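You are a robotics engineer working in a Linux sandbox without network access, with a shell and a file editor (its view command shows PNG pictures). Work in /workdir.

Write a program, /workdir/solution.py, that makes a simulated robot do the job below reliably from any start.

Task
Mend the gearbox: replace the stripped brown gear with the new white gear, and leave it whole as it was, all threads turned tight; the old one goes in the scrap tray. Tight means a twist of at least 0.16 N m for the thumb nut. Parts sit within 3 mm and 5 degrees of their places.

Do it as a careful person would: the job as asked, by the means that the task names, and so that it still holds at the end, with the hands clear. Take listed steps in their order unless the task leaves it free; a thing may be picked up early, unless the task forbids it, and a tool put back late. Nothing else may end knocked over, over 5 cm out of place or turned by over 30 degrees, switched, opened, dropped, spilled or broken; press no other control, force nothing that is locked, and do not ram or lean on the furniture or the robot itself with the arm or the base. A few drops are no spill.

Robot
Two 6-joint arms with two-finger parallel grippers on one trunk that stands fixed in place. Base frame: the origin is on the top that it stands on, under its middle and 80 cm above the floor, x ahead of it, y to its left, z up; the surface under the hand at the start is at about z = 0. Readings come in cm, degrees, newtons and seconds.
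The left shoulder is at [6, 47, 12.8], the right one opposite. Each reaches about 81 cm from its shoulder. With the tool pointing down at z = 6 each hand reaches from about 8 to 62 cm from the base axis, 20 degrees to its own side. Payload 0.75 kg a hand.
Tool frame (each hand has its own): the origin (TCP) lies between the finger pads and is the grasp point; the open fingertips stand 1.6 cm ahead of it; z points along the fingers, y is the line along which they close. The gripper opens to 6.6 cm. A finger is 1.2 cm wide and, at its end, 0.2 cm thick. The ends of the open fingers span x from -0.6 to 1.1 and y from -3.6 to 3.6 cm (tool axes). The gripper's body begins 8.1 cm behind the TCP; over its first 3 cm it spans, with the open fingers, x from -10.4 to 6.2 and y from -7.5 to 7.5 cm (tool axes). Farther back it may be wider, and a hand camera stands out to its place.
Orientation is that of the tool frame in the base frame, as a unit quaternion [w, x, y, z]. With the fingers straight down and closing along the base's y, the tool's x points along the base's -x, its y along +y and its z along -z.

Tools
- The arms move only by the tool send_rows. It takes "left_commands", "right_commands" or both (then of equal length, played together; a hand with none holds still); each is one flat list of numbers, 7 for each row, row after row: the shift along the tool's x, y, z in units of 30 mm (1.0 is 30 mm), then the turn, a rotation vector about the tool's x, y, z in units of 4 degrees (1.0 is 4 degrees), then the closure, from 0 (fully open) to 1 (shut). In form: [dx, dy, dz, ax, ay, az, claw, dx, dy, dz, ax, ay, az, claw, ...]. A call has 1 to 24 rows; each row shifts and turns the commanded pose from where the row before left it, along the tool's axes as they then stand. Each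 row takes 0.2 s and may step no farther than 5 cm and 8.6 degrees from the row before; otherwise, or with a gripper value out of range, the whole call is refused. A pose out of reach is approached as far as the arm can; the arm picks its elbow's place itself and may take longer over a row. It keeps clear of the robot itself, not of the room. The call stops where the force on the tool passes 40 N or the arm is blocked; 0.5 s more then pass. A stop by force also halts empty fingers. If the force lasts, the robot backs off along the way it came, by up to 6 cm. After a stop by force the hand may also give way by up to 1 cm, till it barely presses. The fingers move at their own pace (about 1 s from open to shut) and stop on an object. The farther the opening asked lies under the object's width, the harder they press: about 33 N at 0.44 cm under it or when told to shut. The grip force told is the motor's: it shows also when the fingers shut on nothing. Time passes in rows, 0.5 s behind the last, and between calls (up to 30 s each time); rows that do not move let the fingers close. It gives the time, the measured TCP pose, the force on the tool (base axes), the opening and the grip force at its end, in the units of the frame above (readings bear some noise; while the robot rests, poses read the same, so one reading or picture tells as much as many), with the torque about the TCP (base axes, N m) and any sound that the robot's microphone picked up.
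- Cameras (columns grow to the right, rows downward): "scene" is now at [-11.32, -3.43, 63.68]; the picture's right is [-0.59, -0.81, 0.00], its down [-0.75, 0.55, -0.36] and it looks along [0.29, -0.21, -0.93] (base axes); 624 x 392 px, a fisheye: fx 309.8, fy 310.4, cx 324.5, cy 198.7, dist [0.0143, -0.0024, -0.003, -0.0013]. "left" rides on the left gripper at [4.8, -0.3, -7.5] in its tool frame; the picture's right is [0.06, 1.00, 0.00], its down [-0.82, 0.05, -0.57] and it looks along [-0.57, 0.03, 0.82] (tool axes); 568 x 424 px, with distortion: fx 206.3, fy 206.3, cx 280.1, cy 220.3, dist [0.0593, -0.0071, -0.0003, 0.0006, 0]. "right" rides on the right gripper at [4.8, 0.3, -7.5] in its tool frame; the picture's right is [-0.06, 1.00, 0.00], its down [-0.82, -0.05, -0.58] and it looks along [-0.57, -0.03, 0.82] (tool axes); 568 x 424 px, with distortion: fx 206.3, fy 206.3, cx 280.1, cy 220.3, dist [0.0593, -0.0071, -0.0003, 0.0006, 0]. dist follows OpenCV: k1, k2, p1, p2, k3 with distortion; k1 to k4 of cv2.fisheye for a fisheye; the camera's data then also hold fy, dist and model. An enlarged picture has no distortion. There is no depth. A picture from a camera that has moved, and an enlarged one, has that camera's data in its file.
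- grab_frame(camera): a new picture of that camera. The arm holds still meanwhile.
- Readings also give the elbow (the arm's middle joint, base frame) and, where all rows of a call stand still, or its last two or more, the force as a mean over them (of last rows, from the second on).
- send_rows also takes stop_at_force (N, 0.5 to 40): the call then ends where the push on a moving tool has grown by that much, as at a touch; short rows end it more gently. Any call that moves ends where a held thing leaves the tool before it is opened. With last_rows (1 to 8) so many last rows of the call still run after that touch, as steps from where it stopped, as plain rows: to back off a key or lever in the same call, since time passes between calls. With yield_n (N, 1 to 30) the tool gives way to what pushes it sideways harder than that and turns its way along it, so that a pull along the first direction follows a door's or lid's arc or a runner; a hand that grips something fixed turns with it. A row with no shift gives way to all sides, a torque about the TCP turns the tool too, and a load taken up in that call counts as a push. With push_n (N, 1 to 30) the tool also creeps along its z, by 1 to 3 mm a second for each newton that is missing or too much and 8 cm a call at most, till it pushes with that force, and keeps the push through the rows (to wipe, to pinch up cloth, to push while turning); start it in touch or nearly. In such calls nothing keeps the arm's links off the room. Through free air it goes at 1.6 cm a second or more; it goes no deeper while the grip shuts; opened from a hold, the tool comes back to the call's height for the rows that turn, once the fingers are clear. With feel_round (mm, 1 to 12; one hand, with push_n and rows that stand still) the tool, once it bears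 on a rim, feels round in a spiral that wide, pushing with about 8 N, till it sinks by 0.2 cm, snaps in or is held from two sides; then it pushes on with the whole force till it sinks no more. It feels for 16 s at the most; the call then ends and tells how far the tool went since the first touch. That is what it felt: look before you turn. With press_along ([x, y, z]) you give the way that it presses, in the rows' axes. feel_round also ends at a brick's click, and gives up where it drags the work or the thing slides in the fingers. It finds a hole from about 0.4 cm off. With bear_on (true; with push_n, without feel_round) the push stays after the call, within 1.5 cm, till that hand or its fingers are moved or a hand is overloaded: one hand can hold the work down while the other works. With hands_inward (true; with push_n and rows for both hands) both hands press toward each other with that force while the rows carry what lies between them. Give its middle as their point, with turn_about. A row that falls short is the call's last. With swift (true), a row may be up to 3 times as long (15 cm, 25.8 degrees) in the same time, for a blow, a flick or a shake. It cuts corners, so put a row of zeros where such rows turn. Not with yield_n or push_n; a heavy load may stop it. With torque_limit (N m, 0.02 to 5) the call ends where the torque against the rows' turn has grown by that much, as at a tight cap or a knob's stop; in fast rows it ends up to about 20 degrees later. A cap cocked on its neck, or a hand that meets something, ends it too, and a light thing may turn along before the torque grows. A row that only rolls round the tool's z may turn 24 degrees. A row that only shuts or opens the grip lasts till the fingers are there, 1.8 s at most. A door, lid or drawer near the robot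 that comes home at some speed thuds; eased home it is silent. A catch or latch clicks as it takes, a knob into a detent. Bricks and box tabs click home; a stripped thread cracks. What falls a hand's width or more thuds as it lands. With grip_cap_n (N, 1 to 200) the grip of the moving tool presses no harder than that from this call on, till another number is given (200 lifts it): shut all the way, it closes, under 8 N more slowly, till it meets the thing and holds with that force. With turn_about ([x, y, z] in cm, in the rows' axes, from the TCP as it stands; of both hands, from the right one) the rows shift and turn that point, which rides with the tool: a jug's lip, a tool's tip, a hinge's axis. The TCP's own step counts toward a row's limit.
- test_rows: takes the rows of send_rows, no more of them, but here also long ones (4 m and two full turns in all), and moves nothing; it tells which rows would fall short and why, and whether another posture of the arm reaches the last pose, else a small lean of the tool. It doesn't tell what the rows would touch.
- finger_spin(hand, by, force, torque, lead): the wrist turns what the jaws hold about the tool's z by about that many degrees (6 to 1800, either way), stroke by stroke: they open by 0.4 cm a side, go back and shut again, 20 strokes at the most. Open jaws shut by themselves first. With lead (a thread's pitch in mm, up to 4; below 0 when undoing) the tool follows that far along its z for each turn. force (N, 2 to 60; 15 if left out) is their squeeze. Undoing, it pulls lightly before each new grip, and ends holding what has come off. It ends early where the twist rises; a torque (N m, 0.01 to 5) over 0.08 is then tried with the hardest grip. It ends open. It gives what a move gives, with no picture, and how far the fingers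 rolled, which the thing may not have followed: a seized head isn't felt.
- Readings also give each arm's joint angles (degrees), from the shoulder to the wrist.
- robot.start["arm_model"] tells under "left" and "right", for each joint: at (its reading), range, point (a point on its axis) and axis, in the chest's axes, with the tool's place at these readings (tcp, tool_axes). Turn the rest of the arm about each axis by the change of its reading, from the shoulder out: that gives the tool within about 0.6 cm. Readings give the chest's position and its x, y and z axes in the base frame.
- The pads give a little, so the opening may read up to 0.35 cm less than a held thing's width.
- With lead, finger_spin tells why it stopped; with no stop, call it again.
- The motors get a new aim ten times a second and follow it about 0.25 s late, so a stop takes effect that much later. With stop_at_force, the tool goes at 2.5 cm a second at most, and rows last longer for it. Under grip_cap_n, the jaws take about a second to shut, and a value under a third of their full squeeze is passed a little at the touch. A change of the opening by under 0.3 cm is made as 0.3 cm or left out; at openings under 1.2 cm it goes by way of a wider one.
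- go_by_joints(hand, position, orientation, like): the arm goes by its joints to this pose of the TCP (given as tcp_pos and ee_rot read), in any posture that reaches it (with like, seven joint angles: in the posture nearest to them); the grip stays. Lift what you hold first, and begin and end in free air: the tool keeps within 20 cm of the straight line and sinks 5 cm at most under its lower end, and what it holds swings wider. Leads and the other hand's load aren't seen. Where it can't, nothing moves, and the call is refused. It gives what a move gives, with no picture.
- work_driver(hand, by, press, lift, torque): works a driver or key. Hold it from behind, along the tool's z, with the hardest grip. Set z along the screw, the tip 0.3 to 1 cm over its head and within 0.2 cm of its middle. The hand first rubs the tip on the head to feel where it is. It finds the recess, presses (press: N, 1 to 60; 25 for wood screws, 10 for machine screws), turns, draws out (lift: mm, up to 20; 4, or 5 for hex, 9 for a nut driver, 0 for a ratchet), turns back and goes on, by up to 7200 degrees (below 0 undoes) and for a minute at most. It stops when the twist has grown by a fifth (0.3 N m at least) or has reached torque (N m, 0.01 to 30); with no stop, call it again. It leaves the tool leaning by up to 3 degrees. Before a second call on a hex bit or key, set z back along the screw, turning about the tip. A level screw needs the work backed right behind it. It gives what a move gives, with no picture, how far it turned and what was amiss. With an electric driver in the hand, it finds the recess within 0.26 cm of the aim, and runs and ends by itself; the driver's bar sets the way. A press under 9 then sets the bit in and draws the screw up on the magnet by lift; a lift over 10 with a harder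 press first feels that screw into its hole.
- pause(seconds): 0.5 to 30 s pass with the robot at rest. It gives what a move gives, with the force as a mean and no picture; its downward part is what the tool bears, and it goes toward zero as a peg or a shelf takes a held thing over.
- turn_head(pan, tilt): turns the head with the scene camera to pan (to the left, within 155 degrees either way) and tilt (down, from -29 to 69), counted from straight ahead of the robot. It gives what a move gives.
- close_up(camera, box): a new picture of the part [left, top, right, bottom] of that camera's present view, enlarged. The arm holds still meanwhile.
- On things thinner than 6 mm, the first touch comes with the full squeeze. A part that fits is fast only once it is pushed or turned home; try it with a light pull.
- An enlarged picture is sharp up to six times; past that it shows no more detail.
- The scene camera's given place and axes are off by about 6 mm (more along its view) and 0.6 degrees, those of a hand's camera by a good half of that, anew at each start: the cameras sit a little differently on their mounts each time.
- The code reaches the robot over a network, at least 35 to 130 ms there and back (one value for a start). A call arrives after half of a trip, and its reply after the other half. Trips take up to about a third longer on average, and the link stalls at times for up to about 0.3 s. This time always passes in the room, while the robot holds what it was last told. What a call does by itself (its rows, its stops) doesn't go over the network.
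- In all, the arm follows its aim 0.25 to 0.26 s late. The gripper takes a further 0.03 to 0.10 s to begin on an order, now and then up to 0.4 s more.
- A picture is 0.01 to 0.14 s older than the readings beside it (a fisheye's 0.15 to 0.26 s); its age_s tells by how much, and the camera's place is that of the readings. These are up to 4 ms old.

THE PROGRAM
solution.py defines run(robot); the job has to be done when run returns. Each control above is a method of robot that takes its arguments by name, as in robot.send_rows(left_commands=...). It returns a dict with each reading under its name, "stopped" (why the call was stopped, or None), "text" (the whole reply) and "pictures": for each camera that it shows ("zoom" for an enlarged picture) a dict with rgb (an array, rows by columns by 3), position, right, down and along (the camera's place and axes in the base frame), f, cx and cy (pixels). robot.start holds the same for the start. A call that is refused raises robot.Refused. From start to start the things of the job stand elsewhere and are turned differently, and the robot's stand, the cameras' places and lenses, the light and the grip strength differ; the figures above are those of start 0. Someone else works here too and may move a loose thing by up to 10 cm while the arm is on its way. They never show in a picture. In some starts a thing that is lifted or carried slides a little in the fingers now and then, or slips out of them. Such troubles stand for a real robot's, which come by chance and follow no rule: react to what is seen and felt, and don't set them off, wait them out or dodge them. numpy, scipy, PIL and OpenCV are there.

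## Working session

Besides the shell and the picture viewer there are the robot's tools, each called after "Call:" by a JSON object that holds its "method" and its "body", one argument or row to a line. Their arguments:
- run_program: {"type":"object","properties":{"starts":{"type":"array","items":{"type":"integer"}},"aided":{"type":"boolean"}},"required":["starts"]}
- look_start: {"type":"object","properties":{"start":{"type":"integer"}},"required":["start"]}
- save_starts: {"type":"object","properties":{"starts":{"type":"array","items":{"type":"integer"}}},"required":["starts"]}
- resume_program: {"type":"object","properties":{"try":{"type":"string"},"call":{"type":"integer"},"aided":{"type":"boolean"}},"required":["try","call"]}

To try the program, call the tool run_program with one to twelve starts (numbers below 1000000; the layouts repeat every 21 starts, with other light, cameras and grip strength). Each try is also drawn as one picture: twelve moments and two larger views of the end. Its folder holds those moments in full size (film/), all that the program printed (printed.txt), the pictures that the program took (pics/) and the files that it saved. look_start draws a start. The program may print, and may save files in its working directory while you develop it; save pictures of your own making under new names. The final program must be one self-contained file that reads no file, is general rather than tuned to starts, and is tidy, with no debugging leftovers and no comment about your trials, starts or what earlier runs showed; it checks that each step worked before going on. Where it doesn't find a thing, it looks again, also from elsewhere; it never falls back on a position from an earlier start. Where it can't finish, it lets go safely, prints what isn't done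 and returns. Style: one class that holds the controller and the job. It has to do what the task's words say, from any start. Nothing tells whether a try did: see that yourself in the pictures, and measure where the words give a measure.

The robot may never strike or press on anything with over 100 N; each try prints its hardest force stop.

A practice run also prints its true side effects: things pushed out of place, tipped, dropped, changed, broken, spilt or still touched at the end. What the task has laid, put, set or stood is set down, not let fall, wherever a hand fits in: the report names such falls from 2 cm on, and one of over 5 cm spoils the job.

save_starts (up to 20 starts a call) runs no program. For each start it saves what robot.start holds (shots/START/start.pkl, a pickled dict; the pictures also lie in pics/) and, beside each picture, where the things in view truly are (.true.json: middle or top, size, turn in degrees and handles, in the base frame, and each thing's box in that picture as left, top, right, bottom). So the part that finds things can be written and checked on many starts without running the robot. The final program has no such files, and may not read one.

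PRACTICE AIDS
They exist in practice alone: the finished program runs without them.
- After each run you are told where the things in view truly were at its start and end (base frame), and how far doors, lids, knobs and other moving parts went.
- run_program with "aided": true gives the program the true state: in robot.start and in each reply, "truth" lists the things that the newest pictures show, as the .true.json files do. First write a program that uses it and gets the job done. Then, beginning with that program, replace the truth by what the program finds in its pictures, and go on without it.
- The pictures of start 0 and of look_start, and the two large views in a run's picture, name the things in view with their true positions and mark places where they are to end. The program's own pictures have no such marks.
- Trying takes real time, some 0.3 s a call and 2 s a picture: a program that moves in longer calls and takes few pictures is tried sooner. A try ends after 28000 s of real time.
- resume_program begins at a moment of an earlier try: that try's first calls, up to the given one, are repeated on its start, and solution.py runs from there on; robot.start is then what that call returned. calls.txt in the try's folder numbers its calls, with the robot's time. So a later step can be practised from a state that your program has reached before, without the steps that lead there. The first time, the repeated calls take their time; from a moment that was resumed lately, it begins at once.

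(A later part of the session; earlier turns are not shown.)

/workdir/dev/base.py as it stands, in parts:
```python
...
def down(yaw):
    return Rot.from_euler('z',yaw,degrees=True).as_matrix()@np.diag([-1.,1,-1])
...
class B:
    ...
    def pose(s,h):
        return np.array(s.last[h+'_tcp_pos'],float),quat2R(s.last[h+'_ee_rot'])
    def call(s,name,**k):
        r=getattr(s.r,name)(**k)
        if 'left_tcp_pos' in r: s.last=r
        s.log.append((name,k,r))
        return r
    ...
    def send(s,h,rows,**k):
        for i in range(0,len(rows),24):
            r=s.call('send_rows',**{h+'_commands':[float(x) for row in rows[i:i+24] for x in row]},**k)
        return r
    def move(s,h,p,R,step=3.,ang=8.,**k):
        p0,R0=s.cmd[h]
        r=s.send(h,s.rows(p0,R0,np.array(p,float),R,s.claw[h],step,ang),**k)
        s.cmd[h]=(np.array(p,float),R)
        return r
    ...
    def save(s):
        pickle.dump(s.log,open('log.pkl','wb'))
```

Call:
{"method": "run_program", "body": {
  "starts": [0],
  "aided": true
}}

```text
start 0: the program ran to its end; ended at 16 s after 17 calls; force stops 0; side effects: none; picture: runs/003_start0/film.png
truly, at the start (base frame, cm): gearbox base middle [19.4, -9.4, 3.4], turned -101.0 degrees; brass pinion middle [20.5, -4.1, 3.5], turned -101.0 degrees; white gear middle [15.1, 19.3, 1.2], turned 13.0 degrees; black output wheel middle [18.7, -13.1, 3.5], turned -101.0 degrees; bearing bar middle [19.4, -9.4, 5.3], turned -101.0 degrees; thumb nut middle [21.2, -0.8, 6.4], turned -101.0 degrees; thumb nut middle [17.7, -18.0, 6.4], turned -101.0 degrees; stripped brown gear middle [19.7, -7.8, 3.5], turned -94.0 degrees; scrap tray top [0.0, -21.0, 0.4], turned -90.0 degrees; spray bottle trigger middle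 [38.7, -49.1, 22.5], turned to -0.0 degrees (shut 0.0, open 20.0); spray bottle middle [40.0, -52.5, 13.5], turned -70.0 degrees; usb stick middle [34.5, 9.5, 0.4], turned -87.0 degrees; usb stick middle [40.0, 10.0, 0.4], turned -96.0 degrees; bench scale tare button middle [33.9, -15.5, 1.9], slid to -0.0 (shut 0.0, open 0.2); bench scale middle [42.5, -10.0, 0.9], turned -90.0 degrees; steel parts dish middle [39.0, -29.0, 2.1], turned -90.0 degrees
truly, at the end (base frame, cm): gearbox base middle [19.4, -9.4, 3.4], turned -101.0 degrees; brass pinion middle [20.5, -4.1, 3.5], turned -101.0 degrees; white gear middle [15.1, 19.3, 1.2], turned 13.0 degrees; black output wheel middle [18.7, -13.1, 3.5], turned -101.0 degrees; bearing bar middle [19.4, -9.4, 5.3], turned -101.0 degrees; thumb nut middle [21.2, -0.8, 6.4], turned -101.0 degrees; thumb nut middle [17.7, -18.0, 6.4], turned -101.0 degrees; stripped brown gear middle [19.7, -7.8, 3.5], turned -94.0 degrees; scrap tray top [0.0, -21.0, 0.4], turned -90.0 degrees; usb stick middle [34.0, 20.0, 0.4], turned -94.0 degrees; usb stick middle [34.5, 9.5, 0.4], turned -87.0 degrees; steel parts dish middle [39.0, -29.0, 2.1], turned -90.0 degrees; spray bottle trigger middle [38.7, -49.1, 22.5], turned to -0.0 degrees (shut 0.0, open 20.0); usb stick middle [39.5, 19.5, 0.4], turned -85.0 degrees; bench scale tare button middle [33.9, -15.5, 1.9], slid to -0.0 (shut 0.0, open 0.2); dowel pin middle [36.4, 33.9, 2.9], turned -90.0 degrees
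truly, parts that move: spray bottle trigger turns from 0 (shut) to 20 (open) degrees: -0 at the start, -0 to -0 on the way, -0 at the end; bench scale tare button slides from 0 (shut) to 2 (open) mm: -0 at the start, -0 to -0 on the way, -0 at the end
, [0.0, 0.0, 1.0]] | head pan, tilt: [-36.2, 68.8]
t: 11.9 | left_tcp_pos: [28.02, 29.76, 25.19] | left_ee_rot: [-0.001, -0.001, 1.0, -0.004] | left_force: [1.8, -1.9, 1.0] | left_wrist_torque: [-0.01, 0.0, 0.06] | left_grip_width: 6.59 | left_grip_force: 0.0 | left_joint angles: [37.7, -15.1, 0.0, 101.5, 0.5, 93.4, 37.8] | left_elbow: [4.4, 48.2, 43.3] | right_tcp_pos: [25.2, -29.82, 20.14] | right_ee_rot: [0.009, 0.001, 1.0, -0.003] | right_force: [1.6, 2.7, 1.0] | right_wrist_torque: [-0.01, -0.07, -0.06] | right_grip_width: 6.59 | right_grip_force: 0.1 | right_joint angles: [42.5, -19.2, 0.0, 114.9, -0.8, 83.8, 42.6] | right_elbow: [2.9, -49.9, 43.11] | right joints allow a turn about the tool's z of: [130.0, -210.0] | chest position: [-0.0, 0.01, 12.8] | chest axes: [[1.0, 0.0, 0.0], [0.0, 1.0, 0.0], [0.0, 0.0, 1.0]] | head pan, tilt: [-36.2, 68.8]
t: 14.1 | left_tcp_pos: [15.19, 19.18, 12.63] | left_ee_rot: [0.006, 0.001, 1.0, -0.008] | left_force: [-0.4, -0.9, 1.5] | left_wrist_torque: [0.01, -0.01, 0.0] | left_grip_width: 6.59 | left_grip_force: 0.1 | left_joint angles: [71.9, -9.4, 0.0, 120.5, -0.4, 67.9, 71.9] | left_elbow: [6.3, 46.1, 43.39] | right_tcp_pos: [25.15, -29.86, 20.11] | right_ee_rot: [0.008, -0.001, 1.0, -0.003] | right_force: [2.7, 2.6, 1.9] | right_wrist_torque: [0.01, -0.03, -0.06] | right_grip_width: 6.59 | right_grip_force: 0.0 | right_joint angles: [42.4, -19.3, 0.0, 115.1, -0.8, 83.8, 42.4] | right_elbow: [2.8, -49.9, 43.11] | left joints allow a turn about the tool's z of: [240.0, -100.0] |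 chest position: [-0.0, 0.01, 12.8] | chest axes: [[1.0, 0.0, 0.0], [0.0, 1.0, 0.0], [0.0, 0.0, 1.0]] | head pan, tilt: [-36.2, 68.8]
t: 15.3 | left_tcp_pos: [15.22, 19.13, 5.61] | left_ee_rot: [0.006, 0.001, 1.0, -0.008] | left_force: [-1.1, 0.5, 1.4] | left_wrist_torque: [-0.04, 0.03, 0.05] | left_grip_width: 6.59 | left_grip_force: 0.1 | left_joint angles: [71.9, -2.6, 0.0, 128.2, -0.4, 53.4, 72.0] | left_elbow: [7.4, 42.62, 43.01] | right_tcp_pos: [25.17, -29.9, 20.08] | right_ee_rot: [0.008, -0.001, 1.0, -0.003] | right_force: [1.7, 3.1, 0.8] | right_wrist_torque: [0.0, -0.05, -0.04] | right_grip_width: 6.59 | right_grip_force: 0.1 | right_joint angles: [42.4, -19.3, 0.0, 115.1, -0.8, 83.8, 42.3] | right_elbow: [2.8, -49.9, 43.11] | left joints allow a turn about the tool's z of: [240.0, -100.0] | chest position: [-0.0, 0.01, 12.8] | chest axes: [[1.0, 0.0, 0.0], [0.0, 1.0, 0.0], [0.0, 0.0, 1.0]] | head pan, tilt: [-36.2, 68.8]
taken
```

```bash
cd /workdir; ls -R runs/003_start0; cat runs/003_start0/calls.txt | cut -c1-200; cut -c1-700 runs/003_start0/printed.txt | head -9
```

```text
runs/003_start0:
calls.txt
film
film.png
log.pkl
pics
printed.txt
solution.py

runs/003_start0/film:
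00_0s.png
01_0s.png
02_6s.png
03_6s.png
04_6s.png
05_6s.png
06_12s.png
07_12s.png
08_12s.png
09_12s.png
10_16s.png
11_16s.png

runs/003_start0/pics:
000_left.json
000_left.png
000_right.json
000_right.png
000_scene.json
000_scene.png
001_zoom.json
001_zoom.png
002_zoom.json
002_zoom.png
006_right.json
006_right.png
008_right.json
008_right.png
009_zoom.json
009_zoom.png
011_right.json
011_right.png
012_zoom.json
012_zoom.png
018_left.json
018_left.png
019_zoom.json
019_zoom.png
1 0.1 s close_up
2 0.2 s close_up
3 2.8 s send_rows
4 5.8 s send_rows
5 5.8 s grab_frame
6 7.0 s send_rows
7 7.1 s grab_frame
8 7.2 s close_up
9 8.2 s send_rows
10 8.3 s grab_frame
11 8.4 s close_up
12 9.7 s send_rows
13 11.9 s send_rows
14 14.1 s send_rows
15 15.3 s send_rows
16 15.4 s grab_frame
17 15.5 s close_up
<class 'list'> [{'name': 'gearbox base', 'centre': [19.4, -9.4, 3.4], 'size': [21.0, 8.0, 6.8], 'yaw': -101.0, 'tilt': 0, 'foot_top_z': [0.0, 6.9]}, {'name': 'brass pinion', 'centre': [20.5, -4.1, 3.5], 'size': [3.2, 3.1, 2.4], 'yaw': -101.0, 'tilt': 0, 'foot_top_z': [2.3, 4.7]}, {'name': 'white gear', 'centre': [
['Refused', 'start']
dict_keys(['stopped', 'text', '4.90 times; it has an f, cx and cy of its own', 'truth', 'pictures']) 4.90 times; it has an f, cx and cy of its own
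{'zoom': {'position': array([-11.32,  -3.43,  63.68]), 'right': array([-0.591 , -0.8067,  0.    ]), 'down': array([-0.7518,  0.5508, -0.3624]), 'along': array([ 0.2923, -0.2142, -0.932 ]), 'f': 1518.1, 'cx': 586.5, 'cy': 436.3, 'age_s': 0.219, 'rgb': (624, 624, 3)}}
t: 2.8 | left_tcp_pos: [28.16, 29.63, 25.19] | left_ee_rot: [-0.003, -0.002, 1.0, -0.004] | left_force: [2.8, -2.2, 2.8] | left_wrist_torque: [0.03, 0.02, 0.04] | left_grip_width: 6.59 | left_grip_force: 0.0 | left_joint angles: [37.7, -14.6, 0.0, 101.1, 0.5, 93.6, 37.9] | left_elbow: [4.59, 48.09, 43.31] | right_tcp_pos: [39.52, -39.91, 25.95] | right_ee_rot: [-0.01, -0.001, 1.0, 0.0] | right_force: [-0.8, 0.2, -1.1] | right_wrist_torque: [-0.02, 0.0, -0.01] | right_grip_width: 6.59 | right_grip_force: 0.1 | right_joint angles: [11.8, -2.2, 0.0, 86.6, 0.2, 96.8, 11.7] | right_elbow: [10.72, -45.99, 43.0] | left joints allow a turn about the tool's z of: [210.0, -130.0] | chest position: [-0
t: 5.8 | left_tcp_pos: [28.05, 29.72, 25.22] | left_ee_rot: [-0.001, -0.001, 1.0, -0.004] | left_force: [1.9, -2.6, 1.8] | left_wrist_torque: [0.02, 0.07, 0.03] | left_grip_width: 6.59 | left_grip_force: 0.0 | left_joint angles: [37.7, -15.0, 0.0, 101.4, 0.5, 93.4, 37.8] | left_elbow: [4.4, 48.2, 43.3] | right_tcp_pos: [24.0, -9.58, 16.63] | right_ee_rot: [0.003, -0.002, 1.0, -0.01] | right_force: [-2.0, -4.0, -2.0] | right_wrist_torque: [-0.01, 0.07, 0.07] | right_grip_width: 6.59 | right_grip_force: 0.1 | right_joint angles: [64.7, 12.2, 0.0, 86.0, -0.8, 82.8, 64.5] | right_elbow: [11.19, -36.0, 40.91] | right joints allow a turn about the tool's z of: [110.0, -240.0] | chest position: [-0
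taken
t: 7.0 | left_tcp_pos: [28.05, 29.73, 25.21] | left_ee_rot: [-0.001, -0.001, 1.0, -0.004] | left_force: [2.3, -2.0, 1.2] | left_wrist_torque: [0.03, 0.05, 0.04] | left_grip_width: 6.59 | left_grip_force: 0.1 | left_joint angles: [37.7, -15.0, 0.0, 101.5, 0.5, 93.4, 37.8] | left_elbow: [4.4, 48.2, 43.3] | right_tcp_pos: [20.47, -9.25, 11.65] | right_ee_rot: [0.006, 0.095, 0.995, -0.007] | right_force: [0.8, 3.2, 0.3] | right_wrist_torque: [-0.05, 0.01, 0.07] | right_grip_width: 6.59 | right_grip_force: 0.1 | right_joint angles: [69.5, 12.1, 0.0, 95.9, -0.9, 72.6, 80.6] | right_elbow: [10.2, -35.7, 40.9] | right joints allow a turn about the tool's z of: [90.0, -250.0] | chest position: [-0.0,
taken
```

View /workdir/runs/003_start0/film.png

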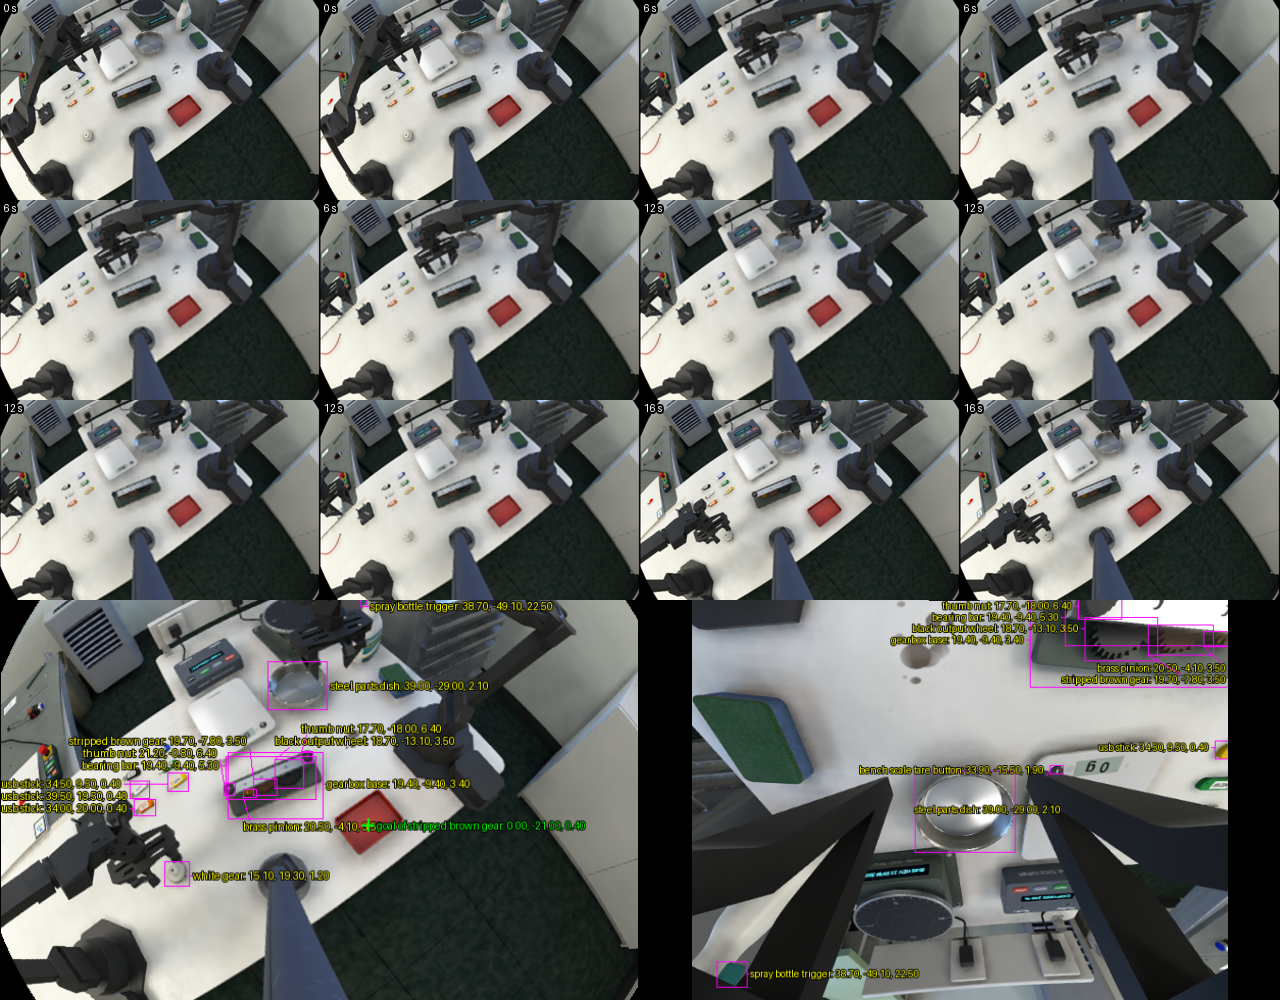

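```bash
cd /workdir; cat > dev/mont.py <<'E'
import sys
from PIL import Image, ImageDraw
out=sys.argv[1]; cols=int(sys.argv[2]); sz=int(sys.argv[3]); fs=sys.argv[4:]
ims=[Image.open(f).convert('RGB') for f in fs]
ims=[im.resize((sz,int(im.height*sz/im.width)),Image.LANCZOS) for im in ims]
rows=[ims[i:i+cols] for i in range(0,len(ims),cols)]
W=Image.new('RGB',(cols*sz,sum(max(i.height for i in r) for r in rows)))
y=0;k=0
for r in rows:
    for j,im in enumerate(r):
        ImageDraw.Draw(im).text((3,3),fs[k].split('/')[-1],fill=(255,0,255)); k+=1
        W.paste(im,(j*sz,y))
    y+=max(i.height for i in r)
W.save(out)
E
cd runs/003_start0/pics; python3 ../../../dev/mont.py /workdir/pics/a.png 3 520 001_zoom.png 002_zoom.png 006_right.png 008_right.png 009_zoom.png 011_right.png 012_zoom.png 018_left.png 019_zoom.png; cat 012_zoom.json; python3 -c "
from PIL import Image
import glob
for f in sorted(glob.glob('*.png')): print(f,Image.open(f).size)"
```

```text
{"position": [11.55, -7.74, 16.44], "right": [0.2476, 0.9688, -0.0101], "down": [0.7847, -0.1944, 0.5887], "along": [0.5683, -0.1537, -0.8083], "f": 488.2, "cx": 284.4, "cy": 234.1, "age_s": 0.044}000_left.png (568, 424)
000_right.png (568, 424)
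000_scene.png (624, 392)
001_zoom.png (624, 624)
002_zoom.png (624, 624)
006_right.png (568, 424)
008_right.png (568, 424)
009_zoom.png (568, 421)
011_right.png (568, 424)
012_zoom.png (568, 421)
018_left.png (568, 424)
019_zoom.png (568, 421)
```

View /workdir/pics/a.png

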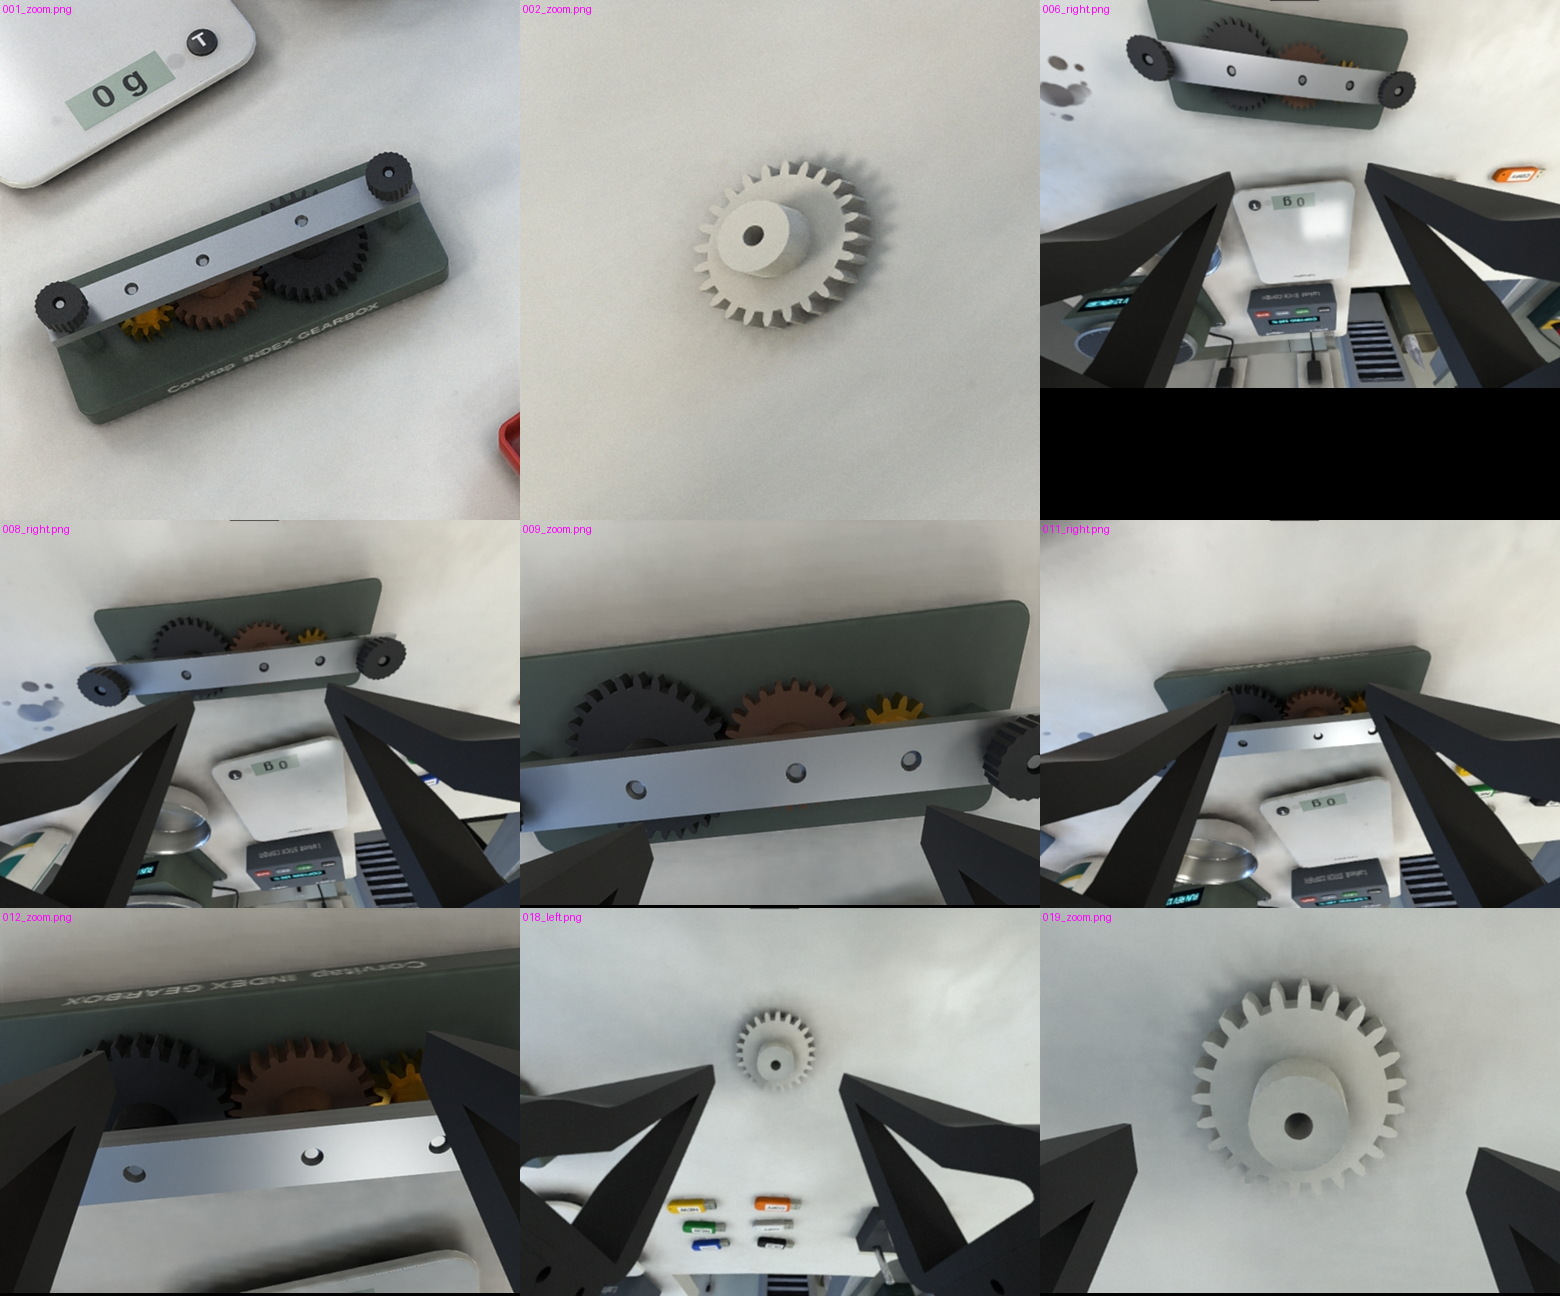

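```bash
cd /workdir; cat > dev/e2.py <<'E'
def run(robot):
    b=B(robot)
    def st(tag,h='right'):
        p,R=b.pose(h); pc,Rc=b.cmd[h]
        e=np.degrees(Rot.from_matrix(R@Rc.T).as_rotvec())
        print(tag,b.last['t'],'err',np.round(p-pc,2),np.round(e,2),'q',b.last[h+'_joint angles'],'F',b.last[h+'_force'])
    b.move('left',[28,30,25],down(0))
    # views
    for p,yaw in [([22,-10,17],-11),([21,-10,12],-11),([22,-1,10],-11),([19,-18,10],-11),([19.7,-7.8,12],79),([19.7,-7.8,12],-101),([19.7,-7.8,12],-191),([19.7,-7.8,12],-101),([19.7,-7.8,12],-11),([19.7,-7.8,20],-11),([12,-9,10],-11),([28,-20,20],-11),([20,-25,15],-101),([20,0,15],79)]:
        b.move('right',p,down(yaw)); st('view')
        b.call('pause',seconds=1.0); st('   rest')
        b.call('grab_frame',camera='right')
    b.move('right',[20,-9,14],down(-11)); st('a')
    for i in range(3):
        b.call('pause',seconds=2); st('pause')
    for ax in range(3):
        for sgn in (1,-1):
            for i in range(8):
                p=b.cmd['right'][0].copy(); p[ax]+=sgn*0.15
                b.move('right',p,down(-11)); st(f'ax{ax} {sgn} {np.round(b.pose("right")[0],2)}')
    b.move('right',[22,-25,14],down(0))
    for c in (0,0.5,0.65,1):
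        b.claw['right']=c
        r=b.send('right',[[0]*6+[c]]); print(c,r['right_grip_width'],r['right_grip_force'])
        b.call('grab_frame',camera='right')
        b.call('close_up',camera='right',box=[190,120,390,270])
    b.save()
E
cat dev/base.py dev/e2.py > solution.py
```

```text
(no output)
```

Call:
{"method": "run_program", "body": {
  "starts": [0],
  "aided": true
}}

```text
start 0: the program ran to its end; ended at 111 s after 108 calls; force stops 0; side effects: none; picture: runs/004_start0/film.png
truly, at the start (base frame, cm): gearbox base middle [19.4, -9.4, 3.4], turned -101.0 degrees; brass pinion middle [20.5, -4.1, 3.5], turned -101.0 degrees; white gear middle [15.1, 19.3, 1.2], turned 13.0 degrees; black output wheel middle [18.7, -13.1, 3.5], turned -101.0 degrees; bearing bar middle [19.4, -9.4, 5.3], turned -101.0 degrees; thumb nut middle [21.2, -0.8, 6.4], turned -101.0 degrees; thumb nut middle [17.7, -18.0, 6.4], turned -101.0 degrees; stripped brown gear middle [19.7, -7.8, 3.5], turned -94.0 degrees; scrap tray top [0.0, -21.0, 0.4], turned -90.0 degrees; spray bottle trigger middle [38.7, -49.1, 22.5], turned to -0.0 degrees (shut 0.0, open 20.0); spray bottle middle [40.0, -52.5, 13.5], turned -70.0 degrees; usb stick middle [34.5, 9.5, 0.4], turned -87.0 degrees; usb stick middle [40.0, 10.0, 0.4], turned -96.0 degrees; bench scale tare button middle [33.9, -15.5, 1.9], slid to -0.0 (shut 0.0, open 0.2); bench scale middle [42.5, -10.0, 0.9], turned -90.0 degrees; steel parts dish middle [39.0, -29.0, 2.1], turned -90.0 degrees
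truly, at the end (base frame, cm): gearbox base middle [19.4, -9.4, 3.4], turned -101.0 degrees; brass pinion middle [20.5, -4.1, 3.5], turned -101.0 degrees; white gear middle [15.1, 19.3, 1.2], turned 13.0 degrees; black output wheel middle [18.7, -13.1, 3.5], turned -101.0 degrees; bearing bar middle [19.4, -9.4, 5.3], turned -101.0 degrees; thumb nut middle [21.2, -0.8, 6.4], turned -101.0 degrees; thumb nut middle [17.7, -18.0, 6.4], turned -101.0 degrees; stripped brown gear middle [19.7, -7.8, 3.5], turned -94.0 degrees; scrap tray top [0.0, -21.0, 0.4], turned -90.0 degrees; bench scale tare button middle [33.9, -15.5, 1.9], slid to -0.0 (shut 0.0, open 0.2); dowel pin middle [36.4, 33.9, 2.9], turned -90.0 degrees; bench scale middle [42.5, -10.0, 0.9], turned -90.0 degrees; usb stick middle [34.5, 9.5, 0.4], turned -87.0 degrees; dowel pin middle [36.4, 39.1, 2.9], turned -90.0 degrees; dowel pin middle [41.6, 33.9, 2.9], turned -90.0 degrees; pin stand middle [39.0, 36.5, 0.9], turned -90.0 degrees
truly, parts that move: spray bottle trigger turns from 0 (shut) to 20 (open) degrees: -0 at the start, -0 to -0 on the way, -0 at the end; bench scale tare button slides from 0 (shut) to 2 (open) mm: -0 at the start, -0 to -0 on the way, -0 at the end
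, 0.0, 84.7, -0.6, 79.9, 174.4] F [2.6, 3.6, 1.9]
ax1 -1 [24.67 -8.04 14.63] 92.8 err [4.67 0.96 0.63] [ -0.2   -0.76 -98.95] q [64.6, 15.7, 0.0, 84.8, -0.6, 79.9, 174.6] F [0.9, 2.9, 0.6]
ax2 1 [24.66 -8.04 14.62] 93.6 err [4.66 0.96 0.47] [ -0.2   -0.76 -98.95] q [64.7, 15.7, 0.0, 84.8, -0.6, 79.9, 174.6] F [1.4, 2.1, 0.0]
ax2 1 [24.63 -8.12 14.62] 94.3 err [4.63 0.88 0.32] [ -0.49  -1.   -98.95] q [64.7, 15.7, 0.0, 84.8, -0.6, 80.2, 174.6] F [0.9, 0.1, -0.6]
ax2 1 [24.48 -8.21 14.64] 95.1 err [4.48 0.79 0.19] [ -0.9   -1.22 -98.79] q [64.8, 15.7, 0.0, 84.8, -0.6, 80.6, 174.6] F [1.0, -0.9, -1.9]
ax2 1 [24.4  -8.26 14.66] 95.9 err [4.4  0.74 0.06] [ -1.16  -1.19 -98.69] q [64.8, 15.7, 0.0, 84.8, -0.6, 80.8, 174.6] F [-0.4, -2.4, -1.9]
ax2 1 [24.43 -8.23 14.74] 96.7 err [ 4.43  0.77 -0.01] [ -1.16  -1.19 -98.69] q [64.8, 15.7, 0.0, 84.6, -0.6, 81.0, 174.6] F [-0.6, -2.9, -2.4]
ax2 1 [24.43 -8.23 14.93] 97.5 err [4.43 0.77 0.03] [ -1.16  -1.19 -98.69] q [64.9, 15.7, 0.0, 84.2, -0.6, 81.4, 174.6] F [-0.9, -2.8, -2.3]
ax2 1 [24.46 -8.16 15.1 ] 98.3 err [4.46 0.84 0.05] [ -1.03  -1.21 -98.69] q [64.9, 15.7, 0.0, 83.9, -0.6, 81.7, 174.6] F [-0.2, -2.9, -3.2]
ax2 1 [24.43 -8.21 15.13] 99.0 err [ 4.43  0.79 -0.07] [ -1.29  -1.18 -98.69] q [64.9, 15.7, 0.0, 83.8, -0.6, 81.9, 174.6] F [-1.3, -1.3, -2.0]
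ax2 -1 [24.42 -8.16 15.15] 99.8 err [4.42 0.84 0.1 ] [ -1.16  -1.19 -98.69] q [64.9, 15.7, 0.0, 83.8, -0.6, 81.8, 174.6] F [0.4, 0.6, -1.1]
ax2 -1 [24.42 -8.11 15.19] 100.6 err [4.42 0.89 0.29] [ -0.9   -1.22 -98.69] q [64.9, 15.7, 0.0, 83.8, -0.6, 81.6, 174.6] F [0.8, 1.3, -0.4]
ax2 -1 [24.43 -8.07 15.21] 101.6 err [4.43 0.93 0.46] [ -0.76  -1.1  -98.69] q [64.9, 15.7, 0.0, 83.8, -0.6, 81.5, 174.6] F [0.1, 0.1, -0.1]
ax2 -1 [24.49 -7.98 15.17] 102.4 err [4.49 1.02 0.57] [ -0.35  -0.88 -98.69] q [64.9, 15.7, 0.0, 83.8, -0.6, 81.2, 174.6] F [1.8, 0.9, -0.1]
ax2 -1 [24.5  -7.89 15.16] 103.1 err [4.5  1.11 0.71] [ -0.2   -0.76 -98.63] q [64.9, 15.7, 0.0, 83.8, -0.6, 81.0, 174.6] F [2.2, 1.9, 1.3]
ax2 -1 [24.49 -7.89 15.09] 104.0 err [4.49 1.11 0.79] [ -0.2   -0.76 -98.63] q [64.9, 15.6, 0.0, 84.0, -0.6, 80.7, 174.6] F [2.1, 3.3, 2.3]
ax2 -1 [24.49 -7.9  14.96] 104.8 err [4.49 1.1  0.81] [ -0.2   -0.76 -98.63] q [64.9, 15.6, 0.0, 84.3, -0.6, 80.4, 174.6] F [1.8, 3.4, 1.4]
ax2 -1 [24.51 -7.85 14.94] 105.6 err [4.51 1.15 0.94] [ 7.000e-02 -6.600e-01 -9.863e+01] q [65.0, 15.6, 0.0, 84.3, -0.6, 80.2, 174.6] F [1.8, 2.0, 1.8]
0 6.59 0.0
0.5 3.31 0.0
0.65 2.3 0.0
1 0.0 25.6
```

```bash
cd /workdir; d=$(ls -d runs/* | tail -1); echo $d; cat $d/printed.txt | sed 's/, 0.0,/,/'
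```

```text
runs/004_start0
view 5.6 err [ 0.02 -0.64 -0.32] [-0.98 -0.6   0.33] q [66.7, 8.6, 90.9, -0.9, 81.1, 77.5] F [-2.0, -3.8, -1.8]
   rest 7.2 err [ 0.05 -0.56 -0.29] [-0.88 -0.72  0.21] q [66.7, 8.7, 90.7, -1.0, 81.1, 77.7] F [-1.4, -3.5, -1.6]
view 8.2 err [ 0.28 -0.2   0.54] [ 0.   -1.15  0.09] q [67.9, 9.9, 97.2, -1.0, 72.5, 79.1] F [0.2, 1.0, 1.0]
   rest 9.8 err [ 0.28 -0.17  0.44] [ 0.   -1.15  0.09] q [68.0, 10.0, 97.3, -1.0, 72.3, 79.1] F [1.1, 0.6, 1.6]
view 11.3 err [ 0.29 -0.64 -0.28] [-0.99 -0.71 -0.02] q [70.7, 27.7, 75.6, -1.0, 77.3, 81.8] F [-2.4, -5.7, -1.3]
   rest 12.8 err [ 0.31 -0.56 -0.27] [-0.89 -0.84 -0.02] q [70.7, 27.8, 75.4, -1.0, 77.4, 81.8] F [-0.8, -5.8, -0.1]
view 14.7 err [ 0.18  0.37 -0.34] [-0.76 -0.73 -0.14] q [66.4, -1.0, 117.3, -1.1, 64.1, 77.9] F [1.6, 3.2, -0.7]
   rest 16.3 err [ 0.1   0.24 -0.43] [-0.88 -0.72 -0.02] q [66.4, -1.1, 117.6, -1.1, 64.0, 77.9] F [1.3, 4.0, -0.6]
view 19.4 err [ 0.44 -0.61 -0.27] [-1.03 -0.55 -0.93] q [70.3, 13.4, 93.9, -1.0, 73.5, -7.5] F [-1.9, -5.0, -0.8]
   rest 21.0 err [ 0.39 -0.49 -0.27] [-0.8  -0.66 -0.61] q [70.5, 13.4, 93.9, -1.0, 73.3, -7.7] F [-1.0, -3.9, -0.3]
view 26.2 err [ 0.44 -0.22 -0.28] [-0.56 -0.76 -0.03] q [70.5, 13.6, 93.5, -0.9, 73.0, 171.7] F [-0.3, 0.4, 0.7]
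   rest 27.8 err [ 0.43 -0.22 -0.29] [-0.49 -0.85 -0.03] q [70.5, 13.7, 93.6, -0.9, 73.0, 171.9] F [0.7, 0.7, 0.5]
view 28.7 err [ 0.42 -0.21 -0.29] [-0.91 -0.17 87.19] q [70.5, 13.7, 93.5, -0.9, 73.0, 174.6] F [-0.3, -1.2, 0.3]
   rest 30.3 err [ 0.42 -0.2  -0.29] [-0.91 -0.17 87.19] q [70.5, 13.7, 93.5, -0.9, 73.0, 174.6] F [-0.7, -2.0, 0.2]
view 33.4 err [ 0.36 -0.25 -0.29] [-0.9  -0.09 85.94] q [70.5, 13.7, 93.5, -0.8, 73.2, 85.7] F [-0.4, -1.5, 0.2]
   rest 35.0 err [ 0.36 -0.24 -0.29] [-0.9  -0.09 86.07] q [70.5, 13.7, 93.5, -0.8, 73.2, 85.6] F [-1.1, -1.3, 0.4]
view 38.1 err [ 0.36 -0.27 -0.29] [-1.020e+00 -3.000e-02  8.588e+01] q [70.5, 13.7, 93.5, -0.8, 73.3, -4.2] F [-1.5, -2.1, -0.7]
   rest 39.6 err [ 0.36 -0.26 -0.29] [-1.020e+00 -3.000e-02  8.604e+01] q [70.5, 13.7, 93.4, -0.8, 73.3, -4.3] F [-0.2, -2.2, -0.6]
view 40.9 err [ 0.41 -0.14 -1.24] [-1.65  1.3  86.04] q [70.5, 12.3, 81.7, -0.8, 87.8, -4.5] F [-1.7, -0.4, -2.7]
   rest 42.5 err [ 0.41 -0.16 -1.14] [-1.65  1.3  86.04] q [70.5, 12.3, 81.6, -0.8, 87.9, -4.5] F [-1.4, -0.1, -2.3]
view 44.2 err [ 8.72 -6.6  -0.5 ] [-1.09  0.49 86.3 ] q [65.3, 3.7, 111.7, -0.8, 65.4, -9.7] F [2.4, 3.8, -0.5]
   rest 45.8 err [ 8.74 -6.67 -0.55] [-1.09  0.49 86.46] q [65.2, 3.6, 112.0, -0.8, 65.2, -9.8] F [1.4, 4.1, 1.0]
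view 48.1 err [ 4.53 19.77 -0.46] [-1.16  1.13 86.29] q [60.7, 48.4, 19.6, -0.8, 113.3, -14.9] F [-3.0, -5.1, -1.6]
   rest 49.7 err [ 4.68 19.96 -0.54] [-1.08  0.61 86.2 ] q [60.7, 49.2, 18.2, -0.8, 113.5, -14.9] F [1.6, 3.0, 0.9]
view 52.7 err [17.36 16.45 -0.98] [-1.03  1.45 87.1 ] q [51.1, 30.0, 63.4, -0.7, 87.9, 65.0] F [5.1, 7.0, 0.2]
   rest 54.3 err [17.36 16.43 -0.98] [-1.03  1.45 86.86] q [51.1, 30.0, 63.5, -0.7, 87.9, 65.1] F [3.7, 6.4, 0.5]
view 57.6 err [ 4.44 -7.77 -0.83] [ -0.45   1.63 171.61] q [65.2, 16.5, 84.6, -0.7, 79.9, 174.6] F [3.1, 5.9, 0.5]
   rest 59.2 err [ 4.42 -7.79 -0.83] [ -0.45   1.63 171.61] q [65.2, 16.4, 84.6, -0.7, 79.9, 174.6] F [2.9, 5.1, 0.8]
a 60.1 err [4.42 1.21 0.17] [ -0.63  -1.11 -98.37] q [65.2, 16.4, 84.6, -0.7, 79.8, 174.6] F [3.1, 5.4, -0.1]
pause 62.6 err [4.39 1.18 0.17] [ -0.63  -1.11 -98.21] q [65.2, 16.4, 84.7, -0.7, 79.8, 174.6] F [3.2, 5.4, 0.8]
pause 65.2 err [4.35 1.18 0.2 ] [ -0.63  -1.11 -98.21] q [65.2, 16.3, 84.8, -0.7, 79.8, 174.6] F [2.1, 2.8, 0.1]
pause 67.8 err [4.34 1.17 0.22] [ -0.63  -1.11 -98.21] q [65.2, 16.3, 84.8, -0.7, 79.8, 174.6] F [1.6, 2.1, 0.0]
ax0 1 [24.3  -7.93 14.24] 68.6 err [4.15 1.07 0.24] [ -0.63  -1.11 -98.21] q [65.2, 16.0, 85.1, -0.7, 79.8, 174.6] F [2.5, 5.1, 0.9]
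ax0 1 [24.24 -8.06 14.1 ] 69.4 err [3.94 0.94 0.1 ] [ -0.63  -1.11 -98.21] q [65.2, 15.8, 85.7, -0.7, 79.3, 174.6] F [1.8, 5.9, 0.0]
ax0 1 [24.22 -8.1  14.14] 70.2 err [3.77 0.9  0.14] [ -0.5   -1.13 -98.21] q [65.2, 15.7, 85.8, -0.7, 79.3, 174.6] F [2.8, 5.7, -0.4]
ax0 1 [24.15 -8.25 14.16] 71.0 err [3.55 0.75 0.16] [ -0.63  -1.11 -98.21] q [65.2, 15.4, 86.2, -0.7, 79.3, 174.6] F [1.2, 4.4, 0.3]
ax0 1 [24.07 -8.44 14.2 ] 71.8 err [3.32 0.56 0.2 ] [ -0.63  -1.11 -98.21] q [65.2, 15.0, 86.6, -0.7, 79.3, 174.6] F [2.7, 5.4, 1.1]
ax0 1 [24.05 -8.53 14.17] 72.5 err [3.15 0.47 0.17] [ -0.63  -1.11 -98.21] q [65.2, 14.9, 86.9, -0.7, 79.1, 174.6] F [1.7, 5.7, 0.2]
ax0 1 [23.94 -8.72 14.2 ] 73.3 err [2.89 0.28 0.2 ] [ -0.63  -1.11 -98.21] q [65.2, 14.4, 87.6, -0.7, 78.9, 174.6] F [2.1, 5.3, 1.1]
ax0 1 [24.02 -8.86 14.29] 74.1 err [2.82 0.14 0.29] [ -0.5   -1.13 -98.47] q [65.0, 14.1, 87.8, -0.7, 78.9, 174.6] F [1.8, 5.2, 0.6]
ax0 -1 [23.99 -8.91 14.3 ] 74.9 err [2.94 0.09 0.3 ] [ -0.76  -1.1  -98.47] q [65.0, 14.1, 87.8, -0.6, 79.0, 174.6] F [0.4, 1.2, -0.4]
ax0 -1 [23.97 -8.95 14.32] 75.6 err [3.07 0.05 0.32] [ -0.76  -1.1  -98.47] q [65.0, 14.1, 87.8, -0.6, 79.1, 174.6] F [-1.0, -0.4, -1.5]
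ax0 -1 [23.97 -8.91 14.41] 76.4 err [3.22 0.09 0.41] [ -0.76  -1.1  -98.47] q [65.0, 14.1, 87.6, -0.6, 79.2, 174.6] F [-1.6, -4.5, -1.7]
ax0 -1 [24.02 -8.87 14.49] 77.2 err [3.42 0.13 0.49] [ -0.62  -0.99 -98.47] q [65.0, 14.1, 87.5, -0.6, 79.3, 174.6] F [-1.0, -4.1, -1.5]
ax0 -1 [24.1  -8.7  14.63] 78.0 err [3.65 0.3  0.63] [ -0.22  -0.89 -98.54] q [65.0, 14.2, 87.1, -0.6, 79.3, 174.6] F [-1.5, -4.4, -1.4]
ax0 -1 [24.14 -8.57 14.57] 78.8 err [3.84 0.43 0.57] [ -0.22  -0.89 -98.54] q [65.0, 14.5, 86.7, -0.6, 79.4, 174.6] F [-1.9, -4.1, -1.6]
ax0 -1 [24.23 -8.4  14.58] 79.5 err [4.08 0.6  0.58] [ -0.22  -0.89 -98.54] q [65.0, 14.9, 86.2, -0.6, 79.5, 174.6] F [-2.2, -5.0, -1.0]
ax0 -1 [24.28 -8.2  14.51] 80.3 err [4.28 0.8  0.51] [ -0.22  -0.89 -98.54] q [65.0, 15.2, 85.7, -0.6, 79.6, 174.6] F [-0.9, -4.8, -2.2]
ax1 1 [24.3  -8.15 14.49] 81.1 err [4.3  0.7  0.49] [ -0.22  -0.89 -98.54] q [65.0, 15.3, 85.6, -0.6, 79.6, 174.6] F [-2.9, -4.0, -0.9]
ax1 1 [24.32 -8.14 14.54] 81.9 err [4.32 0.56 0.54] [ -0.22  -0.89 -98.54] q [65.0, 15.4, 85.4, -0.6, 79.7, 174.6] F [-2.1, -4.1, -0.8]
ax1 1 [24.45 -8.16 14.56] 82.7 err [4.45 0.39 0.56] [ -0.23  -1.02 -98.69] q [64.9, 15.4, 85.4, -0.6, 79.7, 174.6] F [-2.3, -4.1, -1.9]
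ax1 1 [24.62 -8.15 14.52] 83.4 err [4.62 0.25 0.52] [ -0.35  -0.88 -98.79] q [64.7, 15.6, 85.2, -0.6, 79.8, 174.5] F [-3.5, -5.1, -0.4]
ax1 1 [24.73 -8.2  14.56] 84.2 err [4.73 0.05 0.56] [ -0.35  -0.88 -98.79] q [64.5, 15.6, 85.1, -0.6, 79.8, 174.4] F [-3.1, -4.9, -1.7]
ax1 1 [24.9  -8.28 14.58] 85.0 err [ 4.9  -0.18  0.58] [ -0.35  -0.88 -98.79] q [64.2, 15.6, 85.0, -0.6, 79.9, 174.2] F [-2.5, -3.4, -1.5]
ax1 1 [25.03 -8.23 14.64] 85.8 err [ 5.03 -0.28  0.64] [ -0.35  -0.88 -98.79] q [64.1, 15.7, 84.7, -0.6, 80.1, 174.0] F [-3.3, -4.3, -1.2]
ax1 1 [25.11 -8.28 14.64] 86.5 err [ 5.11 -0.48  0.64] [ -0.35  -0.88 -98.79] q [64.0, 15.7, 84.7, -0.6, 80.1, 173.9] F [-2.4, -3.7, -1.8]
ax1 -1 [25.14 -8.28 14.64] 87.3 err [ 5.14 -0.33  0.64] [ -0.35  -0.88 -98.95] q [64.0, 15.8, 84.7, -0.6, 80.1, 173.9] F [-1.7, -2.7, -0.7]
ax1 -1 [25.14 -8.28 14.64] 88.1 err [ 5.14 -0.18  0.64] [ -0.35  -0.88 -98.95] q [64.0, 15.8, 84.7, -0.6, 80.1, 173.9] F [-1.3, -1.5, -0.5]
ax1 -1 [25.15 -8.28 14.64] 88.9 err [ 5.15 -0.03  0.64] [ -0.35  -0.88 -98.95] q [64.0, 15.8, 84.7, -0.6, 80.1, 173.9] F [-0.2, -0.3, -0.5]
ax1 -1 [25.08 -8.25 14.64] 89.6 err [5.08 0.15 0.64] [ -0.35  -0.88 -98.95] q [64.0, 15.8, 84.7, -0.6, 80.1, 174.0] F [-0.5, 0.0, 0.4]
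ax1 -1 [25.01 -8.21 14.66] 90.4 err [5.01 0.34 0.66] [ -0.35  -0.88 -98.95] q [64.1, 15.8, 84.7, -0.6, 80.1, 174.1] F [0.2, -0.2, 0.1]
ax1 -1 [24.94 -8.17 14.64] 91.2 err [4.94 0.53 0.64] [ -0.35  -0.88 -98.95] q [64.3, 15.7, 84.7, -0.6, 80.0, 174.2] F [0.7, 1.2, 1.2]
ax1 -1 [24.82 -8.09 14.64] 92.0 err [4.82 0.76 0.64] [ -0.2   -0.76 -98.95] q [64.5, 15.7, 84.7, -0.6, 79.9, 174.4] F [2.6, 3.6, 1.9]
ax1 -1 [24.67 -8.04 14.63] 92.8 err [4.67 0.96 0.63] [ -0.2   -0.76 -98.95] q [64.6, 15.7, 84.8, -0.6, 79.9, 174.6] F [0.9, 2.9, 0.6]
ax2 1 [24.66 -8.04 14.62] 93.6 err [4.66 0.96 0.47] [ -0.2   -0.76 -98.95] q [64.7, 15.7, 84.8, -0.6, 79.9, 174.6] F [1.4, 2.1, 0.0]
ax2 1 [24.63 -8.12 14.62] 94.3 err [4.63 0.88 0.32] [ -0.49  -1.   -98.95] q [64.7, 15.7, 84.8, -0.6, 80.2, 174.6] F [0.9, 0.1, -0.6]
ax2 1 [24.48 -8.21 14.64] 95.1 err [4.48 0.79 0.19] [ -0.9   -1.22 -98.79] q [64.8, 15.7, 84.8, -0.6, 80.6, 174.6] F [1.0, -0.9, -1.9]
ax2 1 [24.4  -8.26 14.66] 95.9 err [4.4  0.74 0.06] [ -1.16  -1.19 -98.69] q [64.8, 15.7, 84.8, -0.6, 80.8, 174.6] F [-0.4, -2.4, -1.9]
ax2 1 [24.43 -8.23 14.74] 96.7 err [ 4.43  0.77 -0.01] [ -1.16  -1.19 -98.69] q [64.8, 15.7, 84.6, -0.6, 81.0, 174.6] F [-0.6, -2.9, -2.4]
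ax2 1 [24.43 -8.23 14.93] 97.5 err [4.43 0.77 0.03] [ -1.16  -1.19 -98.69] q [64.9, 15.7, 84.2, -0.6, 81.4, 174.6] F [-0.9, -2.8, -2.3]
ax2 1 [24.46 -8.16 15.1 ] 98.3 err [4.46 0.84 0.05] [ -1.03  -1.21 -98.69] q [64.9, 15.7, 83.9, -0.6, 81.7, 174.6] F [-0.2, -2.9, -3.2]
ax2 1 [24.43 -8.21 15.13] 99.0 err [ 4.43  0.79 -0.07] [ -1.29  -1.18 -98.69] q [64.9, 15.7, 83.8, -0.6, 81.9, 174.6] F [-1.3, -1.3, -2.0]
ax2 -1 [24.42 -8.16 15.15] 99.8 err [4.42 0.84 0.1 ] [ -1.16  -1.19 -98.69] q [64.9, 15.7, 83.8, -0.6, 81.8, 174.6] F [0.4, 0.6, -1.1]
ax2 -1 [24.42 -8.11 15.19] 100.6 err [4.42 0.89 0.29] [ -0.9   -1.22 -98.69] q [64.9, 15.7, 83.8, -0.6, 81.6, 174.6] F [0.8, 1.3, -0.4]
ax2 -1 [24.43 -8.07 15.21] 101.6 err [4.43 0.93 0.46] [ -0.76  -1.1  -98.69] q [64.9, 15.7, 83.8, -0.6, 81.5, 174.6] F [0.1, 0.1, -0.1]
ax2 -1 [24.49 -7.98 15.17] 102.4 err [4.49 1.02 0.57] [ -0.35  -0.88 -98.69] q [64.9, 15.7, 83.8, -0.6, 81.2, 174.6] F [1.8, 0.9, -0.1]
ax2 -1 [24.5  -7.89 15.16] 103.1 err [4.5  1.11 0.71] [ -0.2   -0.76 -98.63] q [64.9, 15.7, 83.8, -0.6, 81.0, 174.6] F [2.2, 1.9, 1.3]
ax2 -1 [24.49 -7.89 15.09] 104.0 err [4.49 1.11 0.79] [ -0.2   -0.76 -98.63] q [64.9, 15.6, 84.0, -0.6, 80.7, 174.6] F [2.1, 3.3, 2.3]
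ax2 -1 [24.49 -7.9  14.96] 104.8 err [4.49 1.1  0.81] [ -0.2   -0.76 -98.63] q [64.9, 15.6, 84.3, -0.6, 80.4, 174.6] F [1.8, 3.4, 1.4]
ax2 -1 [24.51 -7.85 14.94] 105.6 err [4.51 1.15 0.94] [ 7.000e-02 -6.600e-01 -9.863e+01] q [65.0, 15.6, 84.3, -0.6, 80.2, 174.6] F [1.8, 2.0, 1.8]
0 6.59 0.0
0.5 3.31 0.0
0.65 2.3 0.0
1 0.0 25.6
```

```bash
cd /workdir/runs/004_start0/pics; ls *.png | tr '\n' ' '; python3 ../../../dev/mont.py /workdir/pics/a.png 4 400 $(ls *right.png | sed -n '2,10p') $(ls *zoom.png) $(ls *right.png | tail -3)
```

```text
000_left.png 000_right.png 000_scene.png 005_right.png 008_right.png 012_right.png 016_right.png 019_right.png 023_right.png 026_right.png 030_right.png 034_right.png 037_right.png 041_right.png 044_right.png 048_right.png 052_right.png 115_right.png 116_zoom.png 118_right.png 119_zoom.png 122_right.png 123_zoom.png 125_right.png 126_zoom.png 
```

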